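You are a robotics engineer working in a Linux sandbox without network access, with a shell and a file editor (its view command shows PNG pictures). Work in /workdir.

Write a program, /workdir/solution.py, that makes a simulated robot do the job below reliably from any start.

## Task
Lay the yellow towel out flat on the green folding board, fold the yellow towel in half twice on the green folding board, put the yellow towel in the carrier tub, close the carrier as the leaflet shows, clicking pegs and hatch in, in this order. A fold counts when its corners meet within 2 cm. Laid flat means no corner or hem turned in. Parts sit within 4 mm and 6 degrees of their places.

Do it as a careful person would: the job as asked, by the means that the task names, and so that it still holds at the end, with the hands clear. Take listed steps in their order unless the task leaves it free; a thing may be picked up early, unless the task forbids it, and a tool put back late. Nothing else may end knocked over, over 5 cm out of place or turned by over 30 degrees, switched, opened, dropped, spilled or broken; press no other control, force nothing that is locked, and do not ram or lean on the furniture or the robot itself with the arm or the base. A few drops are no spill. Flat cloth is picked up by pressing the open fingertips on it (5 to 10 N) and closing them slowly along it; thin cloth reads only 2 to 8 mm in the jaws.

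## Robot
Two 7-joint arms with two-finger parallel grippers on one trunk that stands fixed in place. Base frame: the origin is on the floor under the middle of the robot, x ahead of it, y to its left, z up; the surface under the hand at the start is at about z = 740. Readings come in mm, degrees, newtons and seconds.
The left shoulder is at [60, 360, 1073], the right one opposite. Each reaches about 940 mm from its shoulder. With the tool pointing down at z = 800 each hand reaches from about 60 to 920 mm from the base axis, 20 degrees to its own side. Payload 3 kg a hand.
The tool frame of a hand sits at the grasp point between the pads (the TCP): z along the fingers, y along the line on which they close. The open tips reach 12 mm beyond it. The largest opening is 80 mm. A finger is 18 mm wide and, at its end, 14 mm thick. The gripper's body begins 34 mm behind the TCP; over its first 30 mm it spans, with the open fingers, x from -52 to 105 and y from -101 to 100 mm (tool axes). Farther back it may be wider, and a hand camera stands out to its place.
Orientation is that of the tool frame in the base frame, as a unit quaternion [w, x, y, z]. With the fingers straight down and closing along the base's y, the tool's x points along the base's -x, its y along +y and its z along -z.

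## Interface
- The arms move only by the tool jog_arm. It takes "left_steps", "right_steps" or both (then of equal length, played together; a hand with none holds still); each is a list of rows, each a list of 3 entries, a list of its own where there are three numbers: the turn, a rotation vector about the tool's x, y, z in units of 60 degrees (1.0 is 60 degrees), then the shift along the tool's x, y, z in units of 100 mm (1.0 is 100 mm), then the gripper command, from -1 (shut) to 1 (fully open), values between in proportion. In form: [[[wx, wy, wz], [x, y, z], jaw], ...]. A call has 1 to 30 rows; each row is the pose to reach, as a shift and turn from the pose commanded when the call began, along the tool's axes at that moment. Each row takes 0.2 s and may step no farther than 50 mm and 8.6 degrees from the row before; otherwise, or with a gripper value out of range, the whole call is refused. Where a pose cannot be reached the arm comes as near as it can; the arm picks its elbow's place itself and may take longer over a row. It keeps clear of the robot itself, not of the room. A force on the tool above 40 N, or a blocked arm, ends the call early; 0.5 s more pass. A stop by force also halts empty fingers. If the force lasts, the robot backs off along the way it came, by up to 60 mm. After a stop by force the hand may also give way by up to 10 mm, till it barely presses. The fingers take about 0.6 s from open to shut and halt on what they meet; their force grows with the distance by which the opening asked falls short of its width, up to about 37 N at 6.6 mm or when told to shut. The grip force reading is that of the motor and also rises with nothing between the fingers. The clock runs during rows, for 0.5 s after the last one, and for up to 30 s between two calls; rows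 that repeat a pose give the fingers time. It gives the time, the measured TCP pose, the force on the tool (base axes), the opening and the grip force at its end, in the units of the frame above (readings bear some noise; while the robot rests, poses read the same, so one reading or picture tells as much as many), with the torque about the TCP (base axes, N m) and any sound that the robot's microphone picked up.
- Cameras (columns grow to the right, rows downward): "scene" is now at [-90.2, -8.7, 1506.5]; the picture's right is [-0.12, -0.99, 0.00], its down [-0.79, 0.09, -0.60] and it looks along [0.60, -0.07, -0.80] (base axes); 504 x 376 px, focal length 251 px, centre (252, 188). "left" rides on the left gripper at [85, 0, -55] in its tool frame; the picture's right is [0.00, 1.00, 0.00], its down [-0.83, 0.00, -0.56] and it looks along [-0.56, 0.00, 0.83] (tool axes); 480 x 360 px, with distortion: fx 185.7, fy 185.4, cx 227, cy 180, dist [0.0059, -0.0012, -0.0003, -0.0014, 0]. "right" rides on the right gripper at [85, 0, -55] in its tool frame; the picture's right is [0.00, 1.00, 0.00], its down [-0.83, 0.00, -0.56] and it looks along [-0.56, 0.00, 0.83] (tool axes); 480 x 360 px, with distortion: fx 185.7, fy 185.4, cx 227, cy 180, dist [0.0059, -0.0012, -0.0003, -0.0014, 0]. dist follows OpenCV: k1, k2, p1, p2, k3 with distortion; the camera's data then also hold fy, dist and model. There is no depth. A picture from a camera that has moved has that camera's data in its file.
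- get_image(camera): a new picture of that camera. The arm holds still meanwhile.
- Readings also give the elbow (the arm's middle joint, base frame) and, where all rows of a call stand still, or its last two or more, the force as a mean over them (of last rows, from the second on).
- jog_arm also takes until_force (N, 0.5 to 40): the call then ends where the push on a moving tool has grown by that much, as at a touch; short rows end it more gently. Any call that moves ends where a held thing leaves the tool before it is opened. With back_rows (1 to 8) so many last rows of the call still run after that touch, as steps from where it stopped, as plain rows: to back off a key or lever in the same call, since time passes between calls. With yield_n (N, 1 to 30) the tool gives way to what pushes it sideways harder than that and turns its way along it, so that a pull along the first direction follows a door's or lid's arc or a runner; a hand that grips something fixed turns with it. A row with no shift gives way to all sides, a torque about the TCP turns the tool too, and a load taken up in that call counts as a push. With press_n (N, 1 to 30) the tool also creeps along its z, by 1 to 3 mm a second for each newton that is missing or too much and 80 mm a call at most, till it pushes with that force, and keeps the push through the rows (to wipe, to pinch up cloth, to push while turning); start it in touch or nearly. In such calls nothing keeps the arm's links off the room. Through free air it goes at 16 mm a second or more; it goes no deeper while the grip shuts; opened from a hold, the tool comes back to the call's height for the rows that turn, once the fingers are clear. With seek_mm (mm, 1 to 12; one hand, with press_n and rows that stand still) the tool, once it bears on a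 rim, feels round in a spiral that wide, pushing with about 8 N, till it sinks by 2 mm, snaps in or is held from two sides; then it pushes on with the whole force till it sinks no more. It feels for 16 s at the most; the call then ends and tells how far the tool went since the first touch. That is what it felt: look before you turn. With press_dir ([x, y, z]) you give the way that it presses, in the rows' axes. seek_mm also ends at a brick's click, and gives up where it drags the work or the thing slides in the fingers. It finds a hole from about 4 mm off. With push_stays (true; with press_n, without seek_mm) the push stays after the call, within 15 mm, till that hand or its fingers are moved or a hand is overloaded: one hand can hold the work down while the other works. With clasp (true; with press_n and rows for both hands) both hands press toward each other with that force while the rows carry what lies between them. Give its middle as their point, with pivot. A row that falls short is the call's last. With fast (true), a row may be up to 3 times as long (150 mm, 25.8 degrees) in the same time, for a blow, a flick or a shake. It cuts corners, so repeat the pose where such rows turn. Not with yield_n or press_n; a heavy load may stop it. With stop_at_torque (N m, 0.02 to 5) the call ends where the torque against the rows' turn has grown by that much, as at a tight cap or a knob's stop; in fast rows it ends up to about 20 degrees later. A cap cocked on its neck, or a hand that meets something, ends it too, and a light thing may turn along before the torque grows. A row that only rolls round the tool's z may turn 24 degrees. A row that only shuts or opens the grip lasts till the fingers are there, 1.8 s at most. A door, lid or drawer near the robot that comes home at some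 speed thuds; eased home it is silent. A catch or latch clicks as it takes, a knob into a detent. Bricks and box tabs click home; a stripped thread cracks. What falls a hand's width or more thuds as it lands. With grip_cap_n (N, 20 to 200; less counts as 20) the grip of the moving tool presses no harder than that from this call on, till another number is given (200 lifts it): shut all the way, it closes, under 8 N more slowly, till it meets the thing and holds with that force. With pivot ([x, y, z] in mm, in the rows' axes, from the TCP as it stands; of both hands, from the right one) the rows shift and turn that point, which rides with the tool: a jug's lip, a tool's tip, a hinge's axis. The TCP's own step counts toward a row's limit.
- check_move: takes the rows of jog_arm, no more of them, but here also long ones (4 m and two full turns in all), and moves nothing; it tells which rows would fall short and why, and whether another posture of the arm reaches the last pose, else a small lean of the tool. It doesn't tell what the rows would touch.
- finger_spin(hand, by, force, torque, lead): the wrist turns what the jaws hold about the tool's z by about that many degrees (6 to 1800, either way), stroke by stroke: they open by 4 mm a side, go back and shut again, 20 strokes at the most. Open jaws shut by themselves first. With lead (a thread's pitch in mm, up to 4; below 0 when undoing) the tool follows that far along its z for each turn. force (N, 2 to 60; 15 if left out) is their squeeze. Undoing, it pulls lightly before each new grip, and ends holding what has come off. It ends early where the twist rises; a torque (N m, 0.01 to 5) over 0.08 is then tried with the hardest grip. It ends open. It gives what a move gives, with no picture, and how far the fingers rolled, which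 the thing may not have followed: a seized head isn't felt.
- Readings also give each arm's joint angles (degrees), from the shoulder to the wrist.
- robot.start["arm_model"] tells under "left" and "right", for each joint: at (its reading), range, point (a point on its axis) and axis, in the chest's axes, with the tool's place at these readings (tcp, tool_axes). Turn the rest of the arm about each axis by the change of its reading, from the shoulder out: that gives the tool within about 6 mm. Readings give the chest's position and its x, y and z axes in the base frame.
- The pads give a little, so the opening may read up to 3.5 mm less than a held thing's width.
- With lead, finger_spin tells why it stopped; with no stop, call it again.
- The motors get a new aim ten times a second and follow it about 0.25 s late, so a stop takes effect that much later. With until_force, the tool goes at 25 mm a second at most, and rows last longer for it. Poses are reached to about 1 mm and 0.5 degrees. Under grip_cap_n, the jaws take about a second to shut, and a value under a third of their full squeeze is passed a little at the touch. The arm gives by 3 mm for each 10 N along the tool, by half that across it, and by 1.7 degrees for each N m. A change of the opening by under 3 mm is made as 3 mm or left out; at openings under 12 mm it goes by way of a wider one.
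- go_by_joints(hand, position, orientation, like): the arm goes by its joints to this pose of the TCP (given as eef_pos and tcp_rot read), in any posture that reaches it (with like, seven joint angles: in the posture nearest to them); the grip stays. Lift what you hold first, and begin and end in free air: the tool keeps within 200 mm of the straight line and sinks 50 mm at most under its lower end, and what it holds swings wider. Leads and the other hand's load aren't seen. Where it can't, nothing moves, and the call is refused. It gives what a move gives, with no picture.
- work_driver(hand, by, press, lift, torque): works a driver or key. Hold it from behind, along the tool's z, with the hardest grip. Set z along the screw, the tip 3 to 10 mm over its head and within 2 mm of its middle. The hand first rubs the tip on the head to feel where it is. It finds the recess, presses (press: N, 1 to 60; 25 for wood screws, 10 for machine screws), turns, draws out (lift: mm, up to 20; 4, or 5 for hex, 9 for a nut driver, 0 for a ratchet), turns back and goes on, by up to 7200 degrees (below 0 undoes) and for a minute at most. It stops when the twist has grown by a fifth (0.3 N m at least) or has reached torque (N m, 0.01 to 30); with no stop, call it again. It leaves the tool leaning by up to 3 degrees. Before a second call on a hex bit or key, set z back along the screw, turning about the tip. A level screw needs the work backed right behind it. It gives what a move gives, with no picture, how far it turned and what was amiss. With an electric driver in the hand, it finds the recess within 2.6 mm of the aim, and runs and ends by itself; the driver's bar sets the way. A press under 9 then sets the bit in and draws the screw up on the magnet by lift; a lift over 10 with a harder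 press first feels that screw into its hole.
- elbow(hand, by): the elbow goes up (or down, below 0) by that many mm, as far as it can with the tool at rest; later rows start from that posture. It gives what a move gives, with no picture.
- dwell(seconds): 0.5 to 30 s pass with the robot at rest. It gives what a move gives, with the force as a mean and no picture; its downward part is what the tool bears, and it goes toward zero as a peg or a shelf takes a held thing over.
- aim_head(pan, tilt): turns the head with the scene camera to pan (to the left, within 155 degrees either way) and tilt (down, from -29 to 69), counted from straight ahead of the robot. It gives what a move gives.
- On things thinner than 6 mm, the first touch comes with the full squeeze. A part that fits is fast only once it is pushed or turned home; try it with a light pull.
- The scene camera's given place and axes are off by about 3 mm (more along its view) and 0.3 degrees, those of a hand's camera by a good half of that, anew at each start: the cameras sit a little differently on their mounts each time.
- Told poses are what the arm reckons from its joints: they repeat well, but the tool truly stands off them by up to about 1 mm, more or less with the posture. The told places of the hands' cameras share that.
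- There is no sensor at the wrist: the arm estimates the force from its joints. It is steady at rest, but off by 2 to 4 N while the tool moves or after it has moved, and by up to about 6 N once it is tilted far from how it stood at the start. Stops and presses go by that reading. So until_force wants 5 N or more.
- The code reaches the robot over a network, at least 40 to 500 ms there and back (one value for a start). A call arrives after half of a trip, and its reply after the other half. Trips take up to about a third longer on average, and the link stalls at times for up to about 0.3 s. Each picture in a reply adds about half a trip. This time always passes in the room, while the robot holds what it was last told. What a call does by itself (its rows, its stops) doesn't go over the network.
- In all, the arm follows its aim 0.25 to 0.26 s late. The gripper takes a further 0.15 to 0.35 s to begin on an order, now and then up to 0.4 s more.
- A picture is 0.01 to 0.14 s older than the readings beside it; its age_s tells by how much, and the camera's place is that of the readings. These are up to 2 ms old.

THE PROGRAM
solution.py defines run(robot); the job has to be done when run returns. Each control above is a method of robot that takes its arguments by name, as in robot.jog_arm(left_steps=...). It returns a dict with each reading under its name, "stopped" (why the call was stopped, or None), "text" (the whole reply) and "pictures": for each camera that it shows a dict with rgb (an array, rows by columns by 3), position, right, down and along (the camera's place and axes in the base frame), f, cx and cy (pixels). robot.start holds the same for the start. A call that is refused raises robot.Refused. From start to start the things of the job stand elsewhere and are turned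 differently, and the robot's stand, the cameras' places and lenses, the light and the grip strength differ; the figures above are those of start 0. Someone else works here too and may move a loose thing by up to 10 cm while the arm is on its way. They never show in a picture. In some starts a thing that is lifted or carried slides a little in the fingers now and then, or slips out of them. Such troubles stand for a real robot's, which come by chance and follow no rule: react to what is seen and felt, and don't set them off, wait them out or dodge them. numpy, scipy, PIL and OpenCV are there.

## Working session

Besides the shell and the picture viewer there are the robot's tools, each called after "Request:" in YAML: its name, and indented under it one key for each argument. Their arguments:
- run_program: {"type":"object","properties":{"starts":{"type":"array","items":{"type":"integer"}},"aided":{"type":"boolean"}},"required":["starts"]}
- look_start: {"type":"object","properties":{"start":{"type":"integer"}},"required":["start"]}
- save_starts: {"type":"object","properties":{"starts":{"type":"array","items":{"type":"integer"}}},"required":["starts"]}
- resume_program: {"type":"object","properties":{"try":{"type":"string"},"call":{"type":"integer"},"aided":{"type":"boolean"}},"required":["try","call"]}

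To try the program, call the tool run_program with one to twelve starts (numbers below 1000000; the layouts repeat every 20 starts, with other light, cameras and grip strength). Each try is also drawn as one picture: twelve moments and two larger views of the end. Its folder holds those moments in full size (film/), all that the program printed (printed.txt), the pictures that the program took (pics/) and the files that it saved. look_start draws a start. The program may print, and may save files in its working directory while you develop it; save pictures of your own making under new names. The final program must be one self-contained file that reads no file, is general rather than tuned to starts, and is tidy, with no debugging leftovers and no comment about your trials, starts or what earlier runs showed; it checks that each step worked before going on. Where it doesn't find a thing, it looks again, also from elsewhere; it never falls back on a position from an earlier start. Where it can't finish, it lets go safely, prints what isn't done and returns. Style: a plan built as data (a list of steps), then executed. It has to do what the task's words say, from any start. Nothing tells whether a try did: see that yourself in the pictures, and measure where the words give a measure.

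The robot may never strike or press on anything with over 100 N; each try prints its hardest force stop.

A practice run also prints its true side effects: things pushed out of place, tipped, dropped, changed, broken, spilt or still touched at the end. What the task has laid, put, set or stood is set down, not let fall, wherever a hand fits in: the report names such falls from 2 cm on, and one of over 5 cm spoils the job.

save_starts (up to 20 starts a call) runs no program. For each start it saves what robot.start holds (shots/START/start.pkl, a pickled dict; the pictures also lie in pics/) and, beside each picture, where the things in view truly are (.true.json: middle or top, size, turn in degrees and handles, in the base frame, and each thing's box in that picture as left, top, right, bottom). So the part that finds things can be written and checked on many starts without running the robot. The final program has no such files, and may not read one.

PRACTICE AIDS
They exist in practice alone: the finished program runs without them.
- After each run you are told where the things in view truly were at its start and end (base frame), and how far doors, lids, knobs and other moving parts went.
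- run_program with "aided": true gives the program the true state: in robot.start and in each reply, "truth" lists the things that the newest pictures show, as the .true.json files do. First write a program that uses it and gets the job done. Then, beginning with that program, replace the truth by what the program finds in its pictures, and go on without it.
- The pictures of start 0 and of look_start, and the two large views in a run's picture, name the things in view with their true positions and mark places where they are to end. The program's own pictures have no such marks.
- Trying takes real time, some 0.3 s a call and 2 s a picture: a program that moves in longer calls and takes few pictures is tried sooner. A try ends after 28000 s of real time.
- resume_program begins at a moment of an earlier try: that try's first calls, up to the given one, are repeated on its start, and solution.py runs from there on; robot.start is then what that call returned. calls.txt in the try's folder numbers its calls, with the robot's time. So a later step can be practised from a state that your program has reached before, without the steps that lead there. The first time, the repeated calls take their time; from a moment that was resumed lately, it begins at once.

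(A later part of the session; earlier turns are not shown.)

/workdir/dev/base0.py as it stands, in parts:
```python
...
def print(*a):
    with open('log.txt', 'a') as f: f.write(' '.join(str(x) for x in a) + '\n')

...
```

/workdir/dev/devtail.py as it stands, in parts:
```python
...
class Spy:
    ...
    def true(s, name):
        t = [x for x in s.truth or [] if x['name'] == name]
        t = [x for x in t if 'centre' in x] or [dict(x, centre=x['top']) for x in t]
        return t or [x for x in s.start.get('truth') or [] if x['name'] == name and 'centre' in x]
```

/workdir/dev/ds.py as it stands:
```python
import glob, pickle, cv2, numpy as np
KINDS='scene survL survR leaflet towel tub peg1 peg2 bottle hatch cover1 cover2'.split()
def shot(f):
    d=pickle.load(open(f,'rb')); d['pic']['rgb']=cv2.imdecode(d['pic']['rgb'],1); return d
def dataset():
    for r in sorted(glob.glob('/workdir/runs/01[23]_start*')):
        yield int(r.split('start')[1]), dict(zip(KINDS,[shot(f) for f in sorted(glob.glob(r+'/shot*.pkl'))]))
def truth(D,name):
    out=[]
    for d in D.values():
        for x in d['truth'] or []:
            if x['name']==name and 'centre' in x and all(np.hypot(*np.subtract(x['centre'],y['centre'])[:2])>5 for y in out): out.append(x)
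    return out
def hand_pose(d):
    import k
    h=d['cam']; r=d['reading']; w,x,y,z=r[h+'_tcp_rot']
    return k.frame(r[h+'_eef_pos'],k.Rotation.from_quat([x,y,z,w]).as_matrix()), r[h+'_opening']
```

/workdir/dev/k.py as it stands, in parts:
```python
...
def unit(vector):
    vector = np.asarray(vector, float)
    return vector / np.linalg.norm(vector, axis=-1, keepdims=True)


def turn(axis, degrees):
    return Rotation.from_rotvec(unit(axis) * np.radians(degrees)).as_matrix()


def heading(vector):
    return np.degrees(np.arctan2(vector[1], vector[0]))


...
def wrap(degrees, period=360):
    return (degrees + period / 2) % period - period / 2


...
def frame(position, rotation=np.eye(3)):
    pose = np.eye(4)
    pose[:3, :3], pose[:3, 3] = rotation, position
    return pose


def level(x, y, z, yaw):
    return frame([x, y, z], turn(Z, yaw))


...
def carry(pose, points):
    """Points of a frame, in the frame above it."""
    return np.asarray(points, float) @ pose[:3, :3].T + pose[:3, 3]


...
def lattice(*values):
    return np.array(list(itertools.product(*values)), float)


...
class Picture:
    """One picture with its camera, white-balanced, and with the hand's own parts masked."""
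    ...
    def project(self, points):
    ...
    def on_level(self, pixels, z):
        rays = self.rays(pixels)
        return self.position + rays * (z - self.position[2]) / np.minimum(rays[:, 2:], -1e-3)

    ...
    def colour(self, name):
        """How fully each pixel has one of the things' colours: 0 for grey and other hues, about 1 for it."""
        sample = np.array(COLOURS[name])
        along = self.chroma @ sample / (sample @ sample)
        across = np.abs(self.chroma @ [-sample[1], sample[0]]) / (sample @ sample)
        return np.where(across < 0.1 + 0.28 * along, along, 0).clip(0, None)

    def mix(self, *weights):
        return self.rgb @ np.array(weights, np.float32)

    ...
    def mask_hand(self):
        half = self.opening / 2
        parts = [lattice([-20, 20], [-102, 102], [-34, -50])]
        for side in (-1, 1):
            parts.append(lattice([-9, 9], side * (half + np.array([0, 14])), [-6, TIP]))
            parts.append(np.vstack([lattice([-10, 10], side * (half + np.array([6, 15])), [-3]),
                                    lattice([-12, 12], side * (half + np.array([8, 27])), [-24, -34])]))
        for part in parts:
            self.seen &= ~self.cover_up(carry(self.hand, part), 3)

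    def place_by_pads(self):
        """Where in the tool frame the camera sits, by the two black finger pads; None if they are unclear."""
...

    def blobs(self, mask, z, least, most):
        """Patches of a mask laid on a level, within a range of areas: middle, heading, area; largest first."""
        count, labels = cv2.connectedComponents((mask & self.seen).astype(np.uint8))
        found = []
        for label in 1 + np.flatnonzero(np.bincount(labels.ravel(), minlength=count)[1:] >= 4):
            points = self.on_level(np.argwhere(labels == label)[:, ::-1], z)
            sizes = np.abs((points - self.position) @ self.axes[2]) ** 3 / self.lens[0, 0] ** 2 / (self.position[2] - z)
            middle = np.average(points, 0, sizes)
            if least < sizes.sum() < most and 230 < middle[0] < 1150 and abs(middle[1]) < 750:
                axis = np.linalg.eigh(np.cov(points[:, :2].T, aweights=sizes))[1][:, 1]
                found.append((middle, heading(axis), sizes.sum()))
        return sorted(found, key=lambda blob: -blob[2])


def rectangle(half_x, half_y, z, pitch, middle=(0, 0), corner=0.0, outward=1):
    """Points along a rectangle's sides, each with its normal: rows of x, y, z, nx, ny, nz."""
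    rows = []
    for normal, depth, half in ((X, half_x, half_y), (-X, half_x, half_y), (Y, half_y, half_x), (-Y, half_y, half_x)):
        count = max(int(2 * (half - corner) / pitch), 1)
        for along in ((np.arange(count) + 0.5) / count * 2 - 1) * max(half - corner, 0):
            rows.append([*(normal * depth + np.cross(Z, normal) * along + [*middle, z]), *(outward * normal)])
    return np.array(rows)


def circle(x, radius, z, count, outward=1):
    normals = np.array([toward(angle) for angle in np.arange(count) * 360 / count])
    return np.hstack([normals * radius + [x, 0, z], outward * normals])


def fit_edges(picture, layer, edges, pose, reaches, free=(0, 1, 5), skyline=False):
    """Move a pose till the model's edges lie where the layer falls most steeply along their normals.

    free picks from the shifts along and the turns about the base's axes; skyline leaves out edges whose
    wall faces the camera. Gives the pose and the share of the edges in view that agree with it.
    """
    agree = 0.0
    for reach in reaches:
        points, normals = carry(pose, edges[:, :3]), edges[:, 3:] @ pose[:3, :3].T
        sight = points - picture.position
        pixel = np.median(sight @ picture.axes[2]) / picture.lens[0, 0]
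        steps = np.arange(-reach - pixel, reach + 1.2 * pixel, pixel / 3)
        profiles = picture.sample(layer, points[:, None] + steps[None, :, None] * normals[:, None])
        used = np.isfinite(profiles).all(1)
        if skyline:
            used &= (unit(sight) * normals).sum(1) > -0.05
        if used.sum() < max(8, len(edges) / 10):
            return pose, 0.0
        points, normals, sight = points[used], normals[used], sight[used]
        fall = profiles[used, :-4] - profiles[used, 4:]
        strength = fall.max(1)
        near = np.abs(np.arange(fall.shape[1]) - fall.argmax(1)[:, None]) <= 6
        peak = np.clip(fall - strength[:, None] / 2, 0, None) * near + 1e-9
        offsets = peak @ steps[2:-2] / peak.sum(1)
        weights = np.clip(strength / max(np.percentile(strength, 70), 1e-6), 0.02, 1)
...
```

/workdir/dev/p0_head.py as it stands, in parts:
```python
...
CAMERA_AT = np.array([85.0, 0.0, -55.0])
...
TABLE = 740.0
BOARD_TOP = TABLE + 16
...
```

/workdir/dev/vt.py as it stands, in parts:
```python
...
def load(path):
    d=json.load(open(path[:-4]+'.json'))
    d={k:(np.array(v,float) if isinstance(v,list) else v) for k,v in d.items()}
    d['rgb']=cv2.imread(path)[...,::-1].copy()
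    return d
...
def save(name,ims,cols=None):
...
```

View /workdir/start0/pics/000_scene.png

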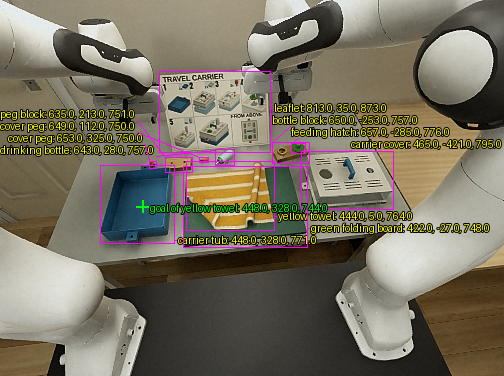

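```bash
cd /workdir/dev; cat > v1.py <<'E'
from ds import *; from vt import save; import sys
for n,D in dataset():
    if n==int(sys.argv[1]):
        save('a',[D[k]['pic']['rgb'] for k in KINDS],4)
    print(n,end=' ')
E
python3 v1.py 21; python3 - <<'E'
import json,glob
for n in range(20):
    import pickle
    t=json.load(open(f'/workdir/shots/{n}/pics/000_scene.true.json')) if glob.glob(f'/workdir/shots/{n}/pics/000_scene.true.json') else None
    if t is None: print(glob.glob(f'/workdir/shots/{n}/*')); break
    t=t['things'] if isinstance(t,dict) else t
    s=''
    for nm,ab in (('carrier tub','T'),('green folding board','B'),('carrier cover','C'),('cover peg','P'),('drinking bottle','bo'),('feeding hatch','H'),('leaflet','L')):
        for x in t:
            if x['name']==nm:
                c=x.get('centre',x.get('top')); s+=f" {ab}({c[0]:.0f},{c[1]:.0f}|{x.get('yaw',0):.0f})"
    print(n,s)
E
```

```text
21 28 107 132 153 175 198 219 23 44 65 86 0  T(448,328|-90) T(448,328|-90) B(422,-27|90) B(422,-27|-90) C(465,-421|179) P(653,325|34) P(649,112|96) bo(643,28|43) H(657,-285|102) L(813,35|-90)
1  T(548,278|-90) T(548,278|-90) B(533,-50|90) B(533,-50|-90) C(488,-441|-1) P(838,141|162) P(725,-134|121) bo(801,-411|103) H(745,-279|97)
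2  T(598,428|-90) T(598,428|-90) B(588,98|90) B(588,98|-90) C(598,-237|-90) P(837,356|-93) P(813,236|-111) bo(780,149|172) H(791,-150|93)
3  T(498,228|-90) T(498,228|-90) B(470,-97|89) B(470,-97|-91) C(474,-508|-167) P(694,270|6) P(772,200|0) bo(687,-255|-97) H(679,-325|83) L(847,-102|-87)
4  T(548,278|-90) T(548,278|-90) B(525,-53|92) B(525,-53|-88) C(505,-450|102) P(756,49|151) P(740,-13|-149) bo(766,-143|57) H(751,-320|94)
5  T(598,428|-90) T(598,428|-90) B(588,98|90) B(588,98|-90) C(614,-295|4) P(819,424|-57) P(803,-2|-20) bo(777,82|-166) H(790,-156|92)
6  T(548,228|-90) T(548,228|-90) B(538,-102|90) B(538,-102|-90) C(553,-537|-176) P(774,193|43) P(741,-111|-50) bo(743,16|135) H(751,-356|93) L(921,-74|-87)
7  T(548,428|-90) T(548,428|-90) B(526,98|89) B(526,98|-91) C(616,-346|-83) P(781,198|-135) P(772,418|138) bo(783,76|-34) H(764,-99|103)
8  T(448,428|-90) T(448,428|-90) B(438,98|90) B(438,98|-90) C(437,-243|-91) P(702,370|-170) P(649,187|-170) bo(635,-87|-90) H(635,-158|90) L(802,29|-95)
9  T(448,278|-90) T(448,278|-90) B(434,-47|89) B(434,-47|-91) C(445,-463|-88) P(639,-18|143) P(668,57|-6) bo(634,-127|137) H(638,-294|92) L(819,-80|-90)
10  T(498,278|-90) T(498,278|-90) B(481,-53|91) B(481,-53|-89) C(502,-449|-174) P(694,-33|-150) P(767,145|22) bo(690,-158|116) H(700,-315|87) L(866,-141|-94)
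11  T(498,328|-90) T(498,328|-90) B(488,-2|90) B(488,-2|-90) C(498,-337|-90) P(702,114|134) P(690,29|-80) bo(781,-300|166) H(685,-250|90) L(847,24|-90)
12  T(598,378|-90) T(598,378|-90) B(569,47|90) B(569,47|-90) C(594,-311|-88) P(833,81|85) P(849,354|71) bo(766,85|-18) H(807,-169|90)
13  T(448,328|-90) T(448,328|-90) B(433,7|89) B(433,7|-91) C(435,-386|175) P(665,61|-74) P(638,-62|-62) bo(640,-365|-96) H(646,-242|94) L(813,-38|-86)
14  T(548,428|-90) T(548,428|-90) B(538,98|90) B(538,98|-90) C(537,-267|-94) P(783,55|1) P(735,-28|-106) bo(741,155|-9) H(756,-188|86) L(921,78|-89)
15  T(448,228|-90) T(448,228|-90) B(438,-102|90) B(438,-102|-90) C(430,-466|-90) P(641,229|-73) P(636,-13|-28) bo(630,-101|175) H(635,-350|90) L(799,-202|-85)
16  T(498,228|-90) T(498,228|-90) B(482,-107|89) B(482,-107|-91) C(493,-453|-91) P(710,-73|44) P(692,22|-47) bo(734,-164|-4) H(685,-350|90) L(849,-30|-90)
17  T(448,328|-90) T(448,328|-90) B(419,1|91) B(419,1|-89) C(430,-334|-91) P(619,-54|20) P(628,2|-57) bo(728,-259|53) H(635,-250|90) L(818,34|-88)
18  T(498,378|-90) T(498,378|-90) B(478,46|91) B(478,46|-89) C(498,-287|-90) P(669,173|-178) P(743,284|-67) bo(687,54|-3) H(721,-207|56) L(874,134|-89)
19  T(548,278|-90) T(548,278|-90) B(529,-61|90) B(529,-61|-90) C(536,-394|-92) P(743,63|177) P(721,-102|-34) bo(792,-394|-50) H(735,-300|90) L(906,-53|-96)
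```

View /workdir/v/a.png

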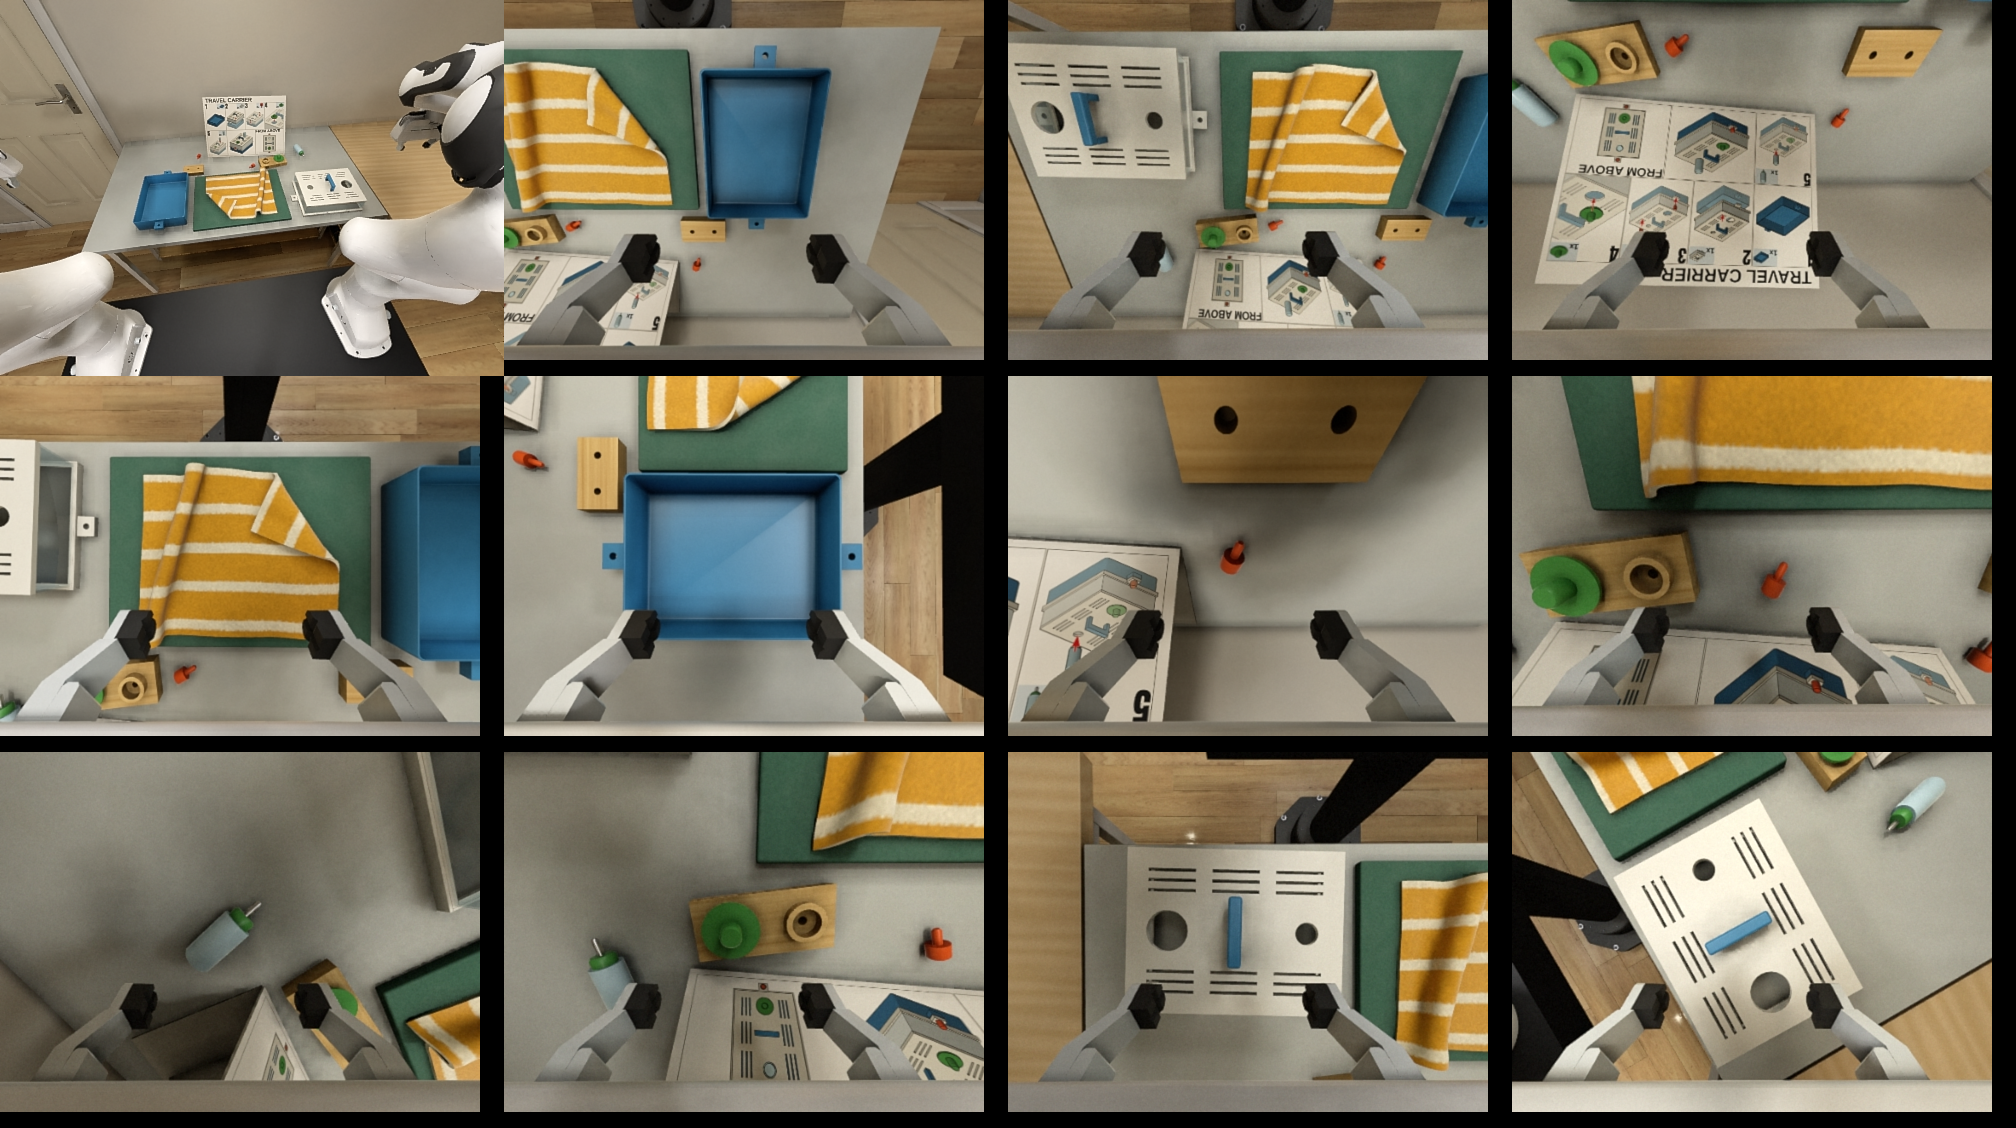

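```bash
cd /workdir/dev; python3 - <<'E'
s=open('p2_camera.py').read()
a=s.index('    def blobs(self'); b=s.index('def rectangle(')
s=s[:a]+'''    def patches(self, mask, z, lengths, widths):
        """Patches of a mask laid on a level, within ranges of size, as frames with x along them; largest first."""
        count, labels = cv2.connectedComponents((mask & self.seen).astype(np.uint8))
        found = []
        for label in 1 + np.flatnonzero(np.bincount(labels.ravel(), minlength=count)[1:] >= 4):
            points = self.on_level(np.argwhere(labels == label)[:, ::-1], z)
            (x, y), (length, width), yaw = cv2.minAreaRect(points[:, :2].astype(np.float32))
            if length < width:
                length, width, yaw = width, length, yaw + 90
            pixel = np.linalg.norm([x, y, z] - self.position) / self.lens[0, 0]
            if (lengths[0] < length + pixel < lengths[1] and widths[0] < width + pixel < widths[1]
                    and 230 < x < 1100 and abs(y) < 750):
                found.append((len(points) * pixel ** 2, level(x, y, z, wrap(yaw, 180))))
        return [pose for _, pose in sorted(found, key=lambda patch: -patch[0])]


'''+s[b:]
s=s.replace("parts = [lattice([-20, 20], [-102, 102], [-34, -50])]","parts = [lattice([-15, 15], [-102, 102], [-34, -50])]")
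s=s.replace("free=(0, 1, 5), skyline=False):","free=(0, 1, 5), wall=0.0):")
s=s.replace('''free picks from the shifts along and the turns about the base's axes; skyline leaves out edges whose
    wall faces the camera. Gives the pose and the share of the edges in view that agree with it.''','''free picks from the shifts along and the turns about the base's axes. Where a wall of that height faces
    the camera, its foot counts as the edge. Gives the pose and the share of the edges in view that agree.''')
s=s.replace('''        sight = points - picture.position
        pixel =''','''        points -= np.outer(((points - picture.position) * normals).sum(1) < 0, wall * pose[:3, 2])
        sight = points - picture.position
        pixel =''')
s=s.replace('''        if skyline:
            used &= (unit(sight) * normals).sum(1) > -0.05
''','')
open('p2_camera.py','w').write(s)
E
cat > p5_find.py <<'E'
# ---------------------------------------------------------------- finding the rigid things

SHEET = (420.0, 300.0)
SHEET_LEAN = 28.0


def on_table(pose, z=TABLE, by=0.0):
    return level(pose[0, 3], pose[1, 3], z, heading(pose[:, 0]) + by)


def best_fit(fits, least):
    """The pose that fits best, if it fits well enough."""
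    pose, score = max(fits, key=lambda fit: fit[1], default=(None, 0))
    LASTSCORE[0] = score
    return pose if score >= least else None
LASTSCORE=[0]

def find_board(picture, known=()):
    mask = (picture.colour('green') > 0.5) | (picture.colour('yellow') > 0.6)
    patches = picture.patches(cv2.dilate(mask.astype(np.uint8), np.ones((3, 3))) > 0, BOARD_TOP, (380, 600), (270, 450))
    guesses = [*known, *(on_table(patch, by=wrap(heading(patch[:, 0]) + 90, 180) - heading(patch[:, 0]))
                         for patch in patches)]
    edges = rectangle(150, 205, 16, 10, corner=10)
    return best_fit([fit_edges(picture, picture.mix(-1, 0, 0), edges, guess, (40, 14, 6), wall=16)
                     for guess in guesses], 0.4)


def find_tub(picture, known=()):
    patches = picture.patches(picture.colour('blue') > 0.5, TABLE + 40, (200, 450), (160, 330))
    guesses = [*known, *(on_table(patch) for patch in patches)]
    edges = rectangle(128, 98, 62, 6, corner=8)
    edges = edges[np.abs(edges[:, 1]) > 24]
    return best_fit([fit_edges(picture, picture.mix(-1, 0, 1), edges, guess, (40, 14, 5), wall=62)
                     for guess in guesses], 0.5)


def find_leaflet(picture, known=()):
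    """The sheet's frame, from the tub drawn for its first step and then from its outline."""
    width, height = SHEET
    edges = rectangle(height / 2, width / 2, 0, 12, middle=(height / 2, 0), corner=10)
    drawn = np.array([height / 2 + 45, 145, 0])
    lean = turn(Y, SHEET_LEAN - 90)
    patches = picture.patches(picture.colour('blue') > 0.6, TABLE + (lean @ drawn)[2], (55, 130), (40, 100))
    guesses = [*known, *(frame(patch[:3, 3] - lean @ drawn, lean) for patch in patches)]
    return best_fit([fit_edges(picture, picture.light, edges, guess, (25, 12, 8)) for guess in guesses], 0.5)
E
cat > build.sh <<'E'
cd /workdir/dev; cat p0_head.py p1_geometry.py p2_camera.py p3_arm.py p4_robot.py p5_find.py $(ls p[6-9]*.py 2>/dev/null) > k.py
E
sh build.sh; cat > t4.py <<'E'
from ds import *; from k import *; from vt import save; import k as K
np.set_printoptions(precision=1,suppress=True,linewidth=200)
def pics(D):
    P={};white={};mount={h:[] for h in HANDS}
    for k,d in D.items():
        c=d['cam']; p=P[k]=Picture(d['pic'],white.get(c),*(hand_pose(d) if c in HANDS else ())); white[c]=p.white
        if c in HANDS:
            m=p.place_by_pads()
            if m is not None: mount[c].append(m)
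            p.mask_hand()
    for k,d in D.items():
        c=d['cam']
        if c in HANDS and mount[c]:
            P[k].shift=np.median(mount[c],0)-CAMERA_AT
    return P
def err(pose,t,per=180):
    if pose is None: return 'None %.2f'%K.LASTSCORE[0]
    return '(%5.1f %5.1f %4.1f|%.2f)'%(*(pose[:2,3]-t['centre'][:2]),wrap(heading(pose[:,0])-t['yaw']-90,per),K.LASTSCORE[0])
def draw(p,pose,edges,im=None,z=2):
    if im is None: im=cv2.resize((p.rgb*p.white-4).clip(0,255).astype(np.uint8),None,fx=z,fy=z,interpolation=cv2.INTER_CUBIC)
    for u in p.project(carry(pose,edges[:,:3])): cv2.circle(im,tuple(((u+.5)*z-.5).round().astype(int).tolist()),1,(255,0,255),-1)
    return im
if __name__=='__main__':
  ims=[]
  for n,D in dataset():
    P=pics(D); T=truth(D,'carrier tub')[0]; B=truth(D,'green folding board')[0]; L=truth(D,'leaflet')
    print(n,'tub',*[err(find_tub(P[k]),T) for k in ('scene','survL','tub')],'board',*[err(find_board(P[k]),B) for k in ('scene','survR','towel')],end=' ')
    l=find_leaflet(P['scene']); print('leaf',err(l,L[0]) if L else (K.LASTSCORE[0] ))
    if l is not None:
        im=draw(P['scene'],l,rectangle(150,210,0,12,middle=(150,0)),z=3); u=(P['scene'].project(carry(l,[150,0,0]))*3).astype(int); ims.append(im[max(u[1]-130,0):u[1]+130,u[0]-190:u[0]+190])
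  save('a',ims,4)
E
python3 t4.py
```

```text
21 tub (  2.3   6.4 -0.1|0.93) ( -2.0   2.7  0.2|0.71) ( -0.5  -0.7  0.0|0.57) board (  1.0   5.6 -0.3|0.97) (  0.9  -3.4  0.1|0.50) ( -0.0   1.3  0.3|0.59) leaf (-84.8  12.0 -0.5|0.97)
28 tub (  4.9   3.4 -0.0|0.72) ( -1.1   1.1 -0.3|0.60) ( -0.8  -0.8 -0.2|1.00) board (  5.1   3.3  0.0|0.95) ( -3.0 -54.3 -0.0|0.70) ( -1.6 -32.7 -0.2|0.69) leaf (-80.8   9.5  0.3|0.90)
107 tub (  4.4   1.1  0.3|0.77) ( -2.0   6.0  0.0|0.50) (  1.5  -0.0 -0.1|0.58) board (  5.8   1.8 -0.2|0.93) ( -1.1   0.4 -0.4|0.91) ( -1.1  -0.4 -0.2|0.59) leaf (-82.8   2.3  0.7|0.88)
132 tub (  4.1   3.2  0.2|0.73) ( -0.6  -1.2 -0.6|0.65) (  0.0   1.5 -0.1|0.84) board (  5.8   4.1  0.7|0.76) ( -1.8  -2.6  0.3|0.72) (  1.6   2.8  0.5|0.58) leaf (-83.4   9.0  0.3|0.95)
153 tub ( -6.3  -5.1  0.1|0.52) ( -3.9   1.0  0.0|1.00) (  1.0  -3.5  0.1|0.80) board (  2.7   5.7  0.5|0.50) None 0.00 ( -2.6   1.2  0.5|0.96) leaf (-100.0  -0.7  0.4|0.79)
175 tub (  0.0   2.6  0.5|0.62) ( -2.0   0.3 -0.3|1.00) ( -0.0  -2.3  0.0|0.57) board (  3.8   4.2  0.4|0.90) ( -0.0  -0.8  0.1|0.68) ( -2.4  -0.8 -0.2|0.87) leaf (-82.9  -1.5 -0.7|0.96)
198 tub (  3.9   6.4  0.5|0.73) (  0.8   0.4 -0.3|0.67) (  0.9  -1.2 -0.1|0.60) board (  6.2 -18.1  0.3|0.73) (  3.2 -20.5 -0.9|0.43) (  1.9 -26.2 -0.2|0.66) leaf (-84.1   7.5  0.4|0.92)
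219 tub ( 15.0  10.9  0.2|1.00) ( -1.0  -3.6 -0.3|0.98) (  1.3  -0.3 -0.2|0.57) board ( 10.4   6.6 -0.2|0.88) (  2.6   0.8  0.3|0.96) (  0.4 -25.1 -0.1|0.41) leaf (-67.1   8.9  0.4|0.72)
23 tub (  9.6   5.7  0.4|0.69) ( -0.9  -3.5  0.0|0.95) (  2.9  -2.6 -0.1|0.58) board (  5.4   2.0 -0.1|0.82) ( -0.6  -4.4 -0.4|0.81) (  0.5  -3.4 -0.1|0.86) leaf (-82.0  -0.4 -1.5|0.81)
44 tub ( -5.0  -0.8  0.1|0.93) ( -1.3  -1.4  0.1|1.00) (  0.1  -1.9  0.1|1.00) board ( -0.1   1.5  0.0|0.93) (  0.2  -0.6 -0.1|0.50) (  0.5   0.5 -0.1|0.58) leaf (-91.0   5.6 -0.3|0.96)
65 tub ( -8.1  -7.3  0.1|0.69) ( -1.0  -5.3 -0.2|0.57) ( -1.6  -1.3 -0.3|0.57) board ( -4.0  -1.0 -0.0|0.72) (  1.8  -3.8 -0.2|0.61) (  0.5   0.8 -0.1|0.58) leaf (-99.1   1.2 -0.2|0.95)
86 tub ( -2.8  -2.6  0.1|0.72) (  0.6   0.1 -0.2|0.94) ( -0.9   1.6 -0.1|1.00) board (  0.8   2.2 -0.0|0.79) (  3.0  -3.4 -0.0|0.99) None 0.00 leaf (-93.0  -3.8 -0.4|0.97)
```

View /workdir/v/a.png

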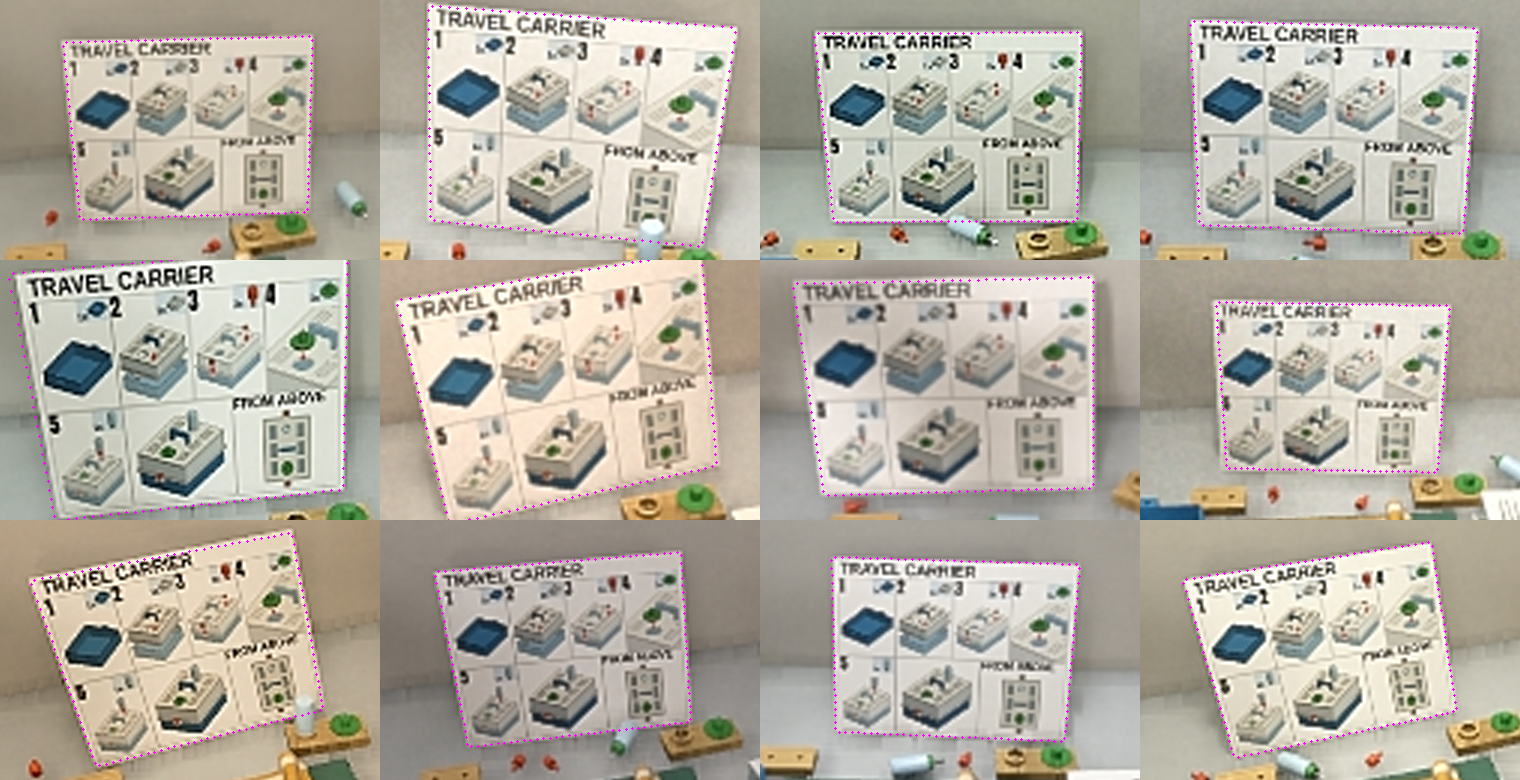

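```bash
cd /workdir/dev; python3 - <<'E'
s=open('p5_find.py').read()
a=s.index('def on_table'); b=s.index('def find_leaflet')
s=s[:a]+'''def upright(pose, z, yaw=None):
    return level(pose[0, 3], pose[1, 3], z, heading(pose[:, 0]) if yaw is None else yaw)


def best_fit(fits, least):
    """The pose that fits best, if it fits well enough."""
    pose, score = max(fits, key=lambda fit: fit[1], default=(None, 0))
    LASTSCORE[0] = score
    return pose if score >= least else None
LASTSCORE=[0]


def fit_closely(picture, layer, edges, guess, reaches, wall=0.0):
    """Fit on the guess's level; a hand camera then gets to set the height too, as its own is a little off."""
    pose, agree = fit_edges(picture, layer, edges, guess, reaches, wall=wall)
    if picture.hand is not None and agree > 0.2:
        closer, better = fit_edges(picture, layer, edges, pose, reaches[-1:] * 2, (0, 1, 2, 5), wall)
        if abs(closer[2, 3] - pose[2, 3]) < 10:
            return closer, better
    return pose, agree


def find_board(picture, known=()):
    green = picture.colour('green').clip(0, 0.8)
    mask = cv2.dilate(((green > 0.5) | (picture.colour('yellow') > 0.6)).astype(np.uint8), np.ones((3, 3))) > 0
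    guesses = [*known, *(upright(patch, TABLE, wrap(heading(patch[:, 0]) + 90, 180))
                         for patch in picture.patches(mask, BOARD_TOP, (380, 600), (270, 450)))]
    edges = rectangle(150, 205, 16, 10, corner=10)
    return best_fit([fit_closely(picture, green, edges, guess, (40, 14, 6), 16) for guess in guesses], 0.5)


def find_tub(picture, known=()):
    patches = picture.patches(picture.colour('blue') > 0.5, TABLE + 40, (200, 450), (160, 330))
    guesses = [*known, *(upright(patch, TABLE) for patch in patches)]
    edges = rectangle(128, 98, 62, 6, corner=8)
    edges = edges[np.abs(edges[:, 1]) > 24]
    return best_fit([fit_closely(picture, picture.mix(-1, 0, 1), edges, guess, (40, 14, 5), 62)
                     for guess in guesses], 0.5)


def find_cover(picture, heights, known=()):
    """From the blue handle, then the two round holes, then the slots; heights are those it may stand on."""
    holes = np.vstack([circle(85, 13.25, 70, 18, -1), circle(-80, 24, 70, 30, -1)])
    slots = np.vstack([rectangle(28, 2, 70, 14, (x, side * y), outward=-1)
                       for x in (-75, 0, 75) for side in (-1, 1) for y in (48, 60, 72)])
    handle = rectangle(7, 35, 110, 4, corner=2)
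    fits = []
    for z in heights:
        patches = picture.patches(picture.colour('blue') > 0.5, z + 100, (55, 130), (8, 70))
        for guess in [*known, *(upright(patch, z, heading(patch[:, 0]) + 90) for patch in patches)]:
            pose, _ = fit_edges(picture, picture.mix(-1, 0, 1), handle, guess, (10, 5), wall=9)
            for end in (pose, pose @ level(0, 0, 0, 180)):
                end, agree = fit_edges(picture, picture.light, holes, end, (14, 6))
                if picture.hand is not None and agree > 0.3:
                    end, close = fit_closely(picture, picture.light, np.vstack([holes, slots]), end, (3.5, 2.5))
                    agree = (agree + close) / 2
                fits.append((end, agree))
    return best_fit(fits, 0.55)


'''+s[b:]
open('p5_find.py','w').write(s)
s=open('t4.py').read()
s=s[:s.index("if __name__")].replace("P[k].shift=np.median(mount[c],0)-CAMERA_AT","P[k].shift=np.median(mount[c],0)-CAMERA_AT\n            if fix: P[k].position+=P[k].hand[:3,:3]@P[k].shift").replace('def pics(D)','def pics(D,fix=True)')
s=s.replace("'(%5.1f %5.1f %4.1f|%.2f)'%(*(pose[:2,3]-t['centre'][:2]),","'(%4.1f %4.1f %4.1f %4.1f|%.1f)'%(*(pose[:2,3]-t['centre'][:2]),pose[2,3]-740,")
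open('t4.py','w').write(s)
E
sh build.sh; cat > t5.py <<'E'
from t4 import *
for n,D in dataset():
    P=pics(D); T=truth(D,'carrier tub')[0]; B=truth(D,'green folding board')[0]; C=truth(D,'carrier cover')[0]
    print(n,'T',*[err(find_tub(P[k]),T) for k in ('tub',)],'B',*[err(find_board(P[k]),B) for k in ('scene','towel')],'C',*[err(find_cover(P[k],[TABLE]),C,360) for k in ('scene','cover1','cover2')])
print(T,C)
E
time python3 t5.py
```

```text
21 T (-0.6  0.4 -2.4  0.0|1.0) B ( 3.8  5.8  0.0 -0.2|0.7) ( 1.2  1.7 -3.8  0.3|1.0) C ( 0.8  2.9  0.0 -1.0|1.0) (-0.8 -1.2  3.0 -0.3|0.9) ( 0.3  0.0  2.5 -0.1|0.9)
28 T (-0.7 -0.6 -1.1 -0.2|1.0) B ( 7.3  3.8  0.0 -0.0|0.7) (-1.8 -0.1 -4.0 -0.2|1.0) C ( 4.6  2.3  0.0  0.2|0.9) (-0.5 -0.8  2.0 -0.1|1.0) ( 0.8 -0.7  1.8 -0.1|0.9)
107 T ( 0.3  1.0 -1.6 -0.1|1.0) B ( 7.1  1.8  0.0 -0.2|0.7) (-0.0  0.8 -3.7 -0.2|0.9) C ( 8.5  0.9  0.0 -0.3|1.0) ( 0.6  0.1  2.2 -0.3|0.9) ( 1.9  1.8  2.2 -0.3|0.9)
132 T (-0.9 -0.5 -1.5 -0.1|1.0) B ( 7.5  4.2  0.0  0.5|0.7) (-1.7  2.2 -4.2  0.4|0.8) C ( 7.0  3.1  0.0  0.4|1.0) (-1.2 -0.3  1.7  0.0|0.9) (-0.3  0.4  1.8  0.0|0.9)
153 T ( 1.0 -0.9 -0.8  0.0|1.0) B ( 3.2  6.5  0.0  0.6|0.5) (-0.6  1.4 -3.0  0.5|1.0) C ( 0.5  6.6  0.0  0.5|1.0) (-0.5 -1.1  1.8  0.4|0.9) (-0.5  0.0  2.0  0.2|0.9)
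175 T (-0.8 -1.1 -1.3 -0.0|1.0) B ( 6.3  6.4  0.0  0.3|0.6) (-1.7 -0.9 -3.8 -0.2|1.0) C ( 7.0  1.1  0.0  0.2|0.9) ( 0.9 -0.7  2.8  0.0|0.9) ( 1.1  0.2  2.3  0.1|1.0)
198 T ( 0.3 -1.4 -1.0 -0.2|1.0) B ( 8.0  7.1  0.0  0.5|0.7) ( 0.8 -0.8 -3.9 -0.1|1.0) C ( 8.6  6.0  0.0  0.7|0.8) (-0.2  0.3  1.7 -0.1|0.9) (-0.4  0.2  1.8 -0.1|0.9)
219 T (-0.1 -1.3 -1.6 -0.2|1.0) B (12.9  7.0  0.0 -0.1|0.8) (-1.8 -0.4 -4.1 -0.1|1.0) C (10.5  1.5  0.0  0.1|1.0) ( 1.1  1.0  1.6  0.2|1.0) ( 0.9  1.0  1.9  0.2|0.9)
23 T ( 1.5 -2.4 -1.0 -0.0|1.0) B ( 7.0  2.4  0.0 -0.0|0.8) ( 0.4 -2.3 -3.6 -0.1|0.8) C ( 6.6 -2.1  0.0  0.2|1.0) (-1.7 -1.4  1.6 -0.3|1.0) (-0.1  0.1  1.6 -0.2|0.9)
44 T ( 0.5 -1.1 -0.6  0.1|1.0) B ( 2.9  1.3  0.0  0.1|0.7) ( 0.4 -1.1 -3.6 -0.1|1.0) C ( 3.3 -2.4  0.0  0.4|1.0) (-1.6 -0.5  1.7  0.1|1.0) (-1.0  1.0  1.3  0.1|1.0)
65 T (-0.1 -2.2 -0.9 -0.2|1.0) B (-1.2  1.3  0.0 -0.1|0.5) (-1.4 -2.2 -3.6 -0.1|1.0) C (-4.4 -1.0  0.0 -0.6|1.0) ( 0.3  0.2  2.0 -0.4|0.9) ( 1.3  1.2  1.8 -0.4|1.0)
86 T ( 0.0  0.2 -0.9 -0.1|1.0) B ( 2.9 -2.5  0.0  0.0|0.6) None 0.00 C (-0.1  1.1  0.0 -0.4|1.0) ( 1.0 -1.0  2.2 -0.1|0.9) ( 1.9 -0.3  2.4 -0.1|0.9)
{'name': 'carrier tub', 'centre': [548.0, 228.0, 771.0], 'size': [196.0, 318.0, 62.0], 'yaw': -90.0, 'tilt': 0, 'foot_top_z': [740.0, 802.0]} {'name': 'carrier cover', 'centre': [553.0, -537.0, 795.0], 'size': [204.0, 318.0, 110.0], 'yaw': -176.0, 'tilt': 0, 'foot_top_z': [740.0, 850.0]}
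real	0m3.738s
user	0m3.785s
sys	0m0.219s
```

```bash
cd /workdir/dev; sed -i 's/^PAD_MIDDLE = .*/PAD_MIDDLE = (0.4, 5.0, 1.9)/' p0_head.py; sh build.sh; cat > t6.py <<'E'
from t4 import *
R=[];ims=[]
for n,D in dataset():
    P=pics(D); C=truth(D,'carrier cover')[0]; H=truth(D,'feeding hatch')[0]
    row=[]
    for k in ('survR','cover1'):
        c=find_cover(P[k],[TABLE])
        if c is None: continue
        e=c[:3,3]-[*C['centre'][:2],740]; s=c[:3,3]+[0,0,70]-P[k].position; u=unit(s*[1,1,0])
        row+=[e@u,e[2],np.hypot(*s[:2])/-s[2]]
    print(n,np.array(row))
    if len(ims)<8:
        p=P['hatch']; u=p.project(H['centre']).astype(int); im=(p.rgb*p.white-4).clip(0,255).astype(np.uint8)[u[1]-50:u[1]+50,u[0]-50:u[0]+50]; ims.append(cv2.resize(im,None,fx=3,fy=3,interpolation=cv2.INTER_CUBIC))
print(H,truth(D,'drinking bottle'),truth(D,'cover peg'),truth(D,'bottle block'),truth(D,'peg block'))
save('a',ims,4)
E
python3 t6.py
```

```text
21 [2.  4.2 0.7 1.  4.2 0. ]
28 [1.1 2.4 0.2 0.3 3.  0. ]
107 [ 0.4  3.6  0.6 -0.6  3.4  0. ]
132 [-0.6  3.2  0.5  0.9  2.8  0. ]
153 [ 1.5  2.4  0.5 -0.7  3.   0. ]
175 [0.3 3.7 0.8 1.4 3.9 0. ]
198 [-0.2  2.4  0.2 -0.3  2.7  0. ]
219 [-0.1  2.3  0.6  1.3  2.7  0. ]
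23 [1.3 3.7 0.9 1.8 2.7 0. ]
44 [0.8 2.8 0.7 0.9 2.9 0. ]
65 [ 0.5  3.   0.5 -0.1  3.2  0. ]
86 [0.9 4.2 1.  1.5 3.3 0. ]
{'name': 'feeding hatch', 'centre': [751.0, -356.0, 776.0], 'size': [56.0, 56.0, 28.0], 'yaw': 93.0, 'tilt': 0, 'foot_top_z': [762.0, 789.0]} [{'name': 'drinking bottle', 'centre': [743.0, 16.0, 757.0], 'size': [34.0, 34.0, 92.0], 'yaw': 135.0, 'tilt': 90, 'foot_top_z': [740.0, 774.0]}] [{'name': 'cover peg', 'centre': [774.0, 193.0, 750.0], 'size': [20.0, 20.0, 35.0], 'yaw': 43.0, 'tilt': 90, 'foot_top_z': [740.0, 760.0]}, {'name': 'cover peg', 'centre': [741.0, -111.0, 750.0], 'size': [20.0, 20.0, 35.0], 'yaw': -50.0, 'tilt': 90, 'foot_top_z': [740.0, 760.0]}] [{'name': 'bottle block', 'centre': [750.0, -323.0, 757.0], 'size': [140.0, 64.0, 34.0], 'yaw': -87.0, 'tilt': 0, 'foot_top_z': [740.0, 774.0]}] [{'name': 'peg block', 'centre': [735.0, 113.0, 751.0], 'size': [100.0, 56.0, 22.0], 'yaw': -90.0, 'tilt': 0, 'foot_top_z': [740.0, 762.0]}]
```

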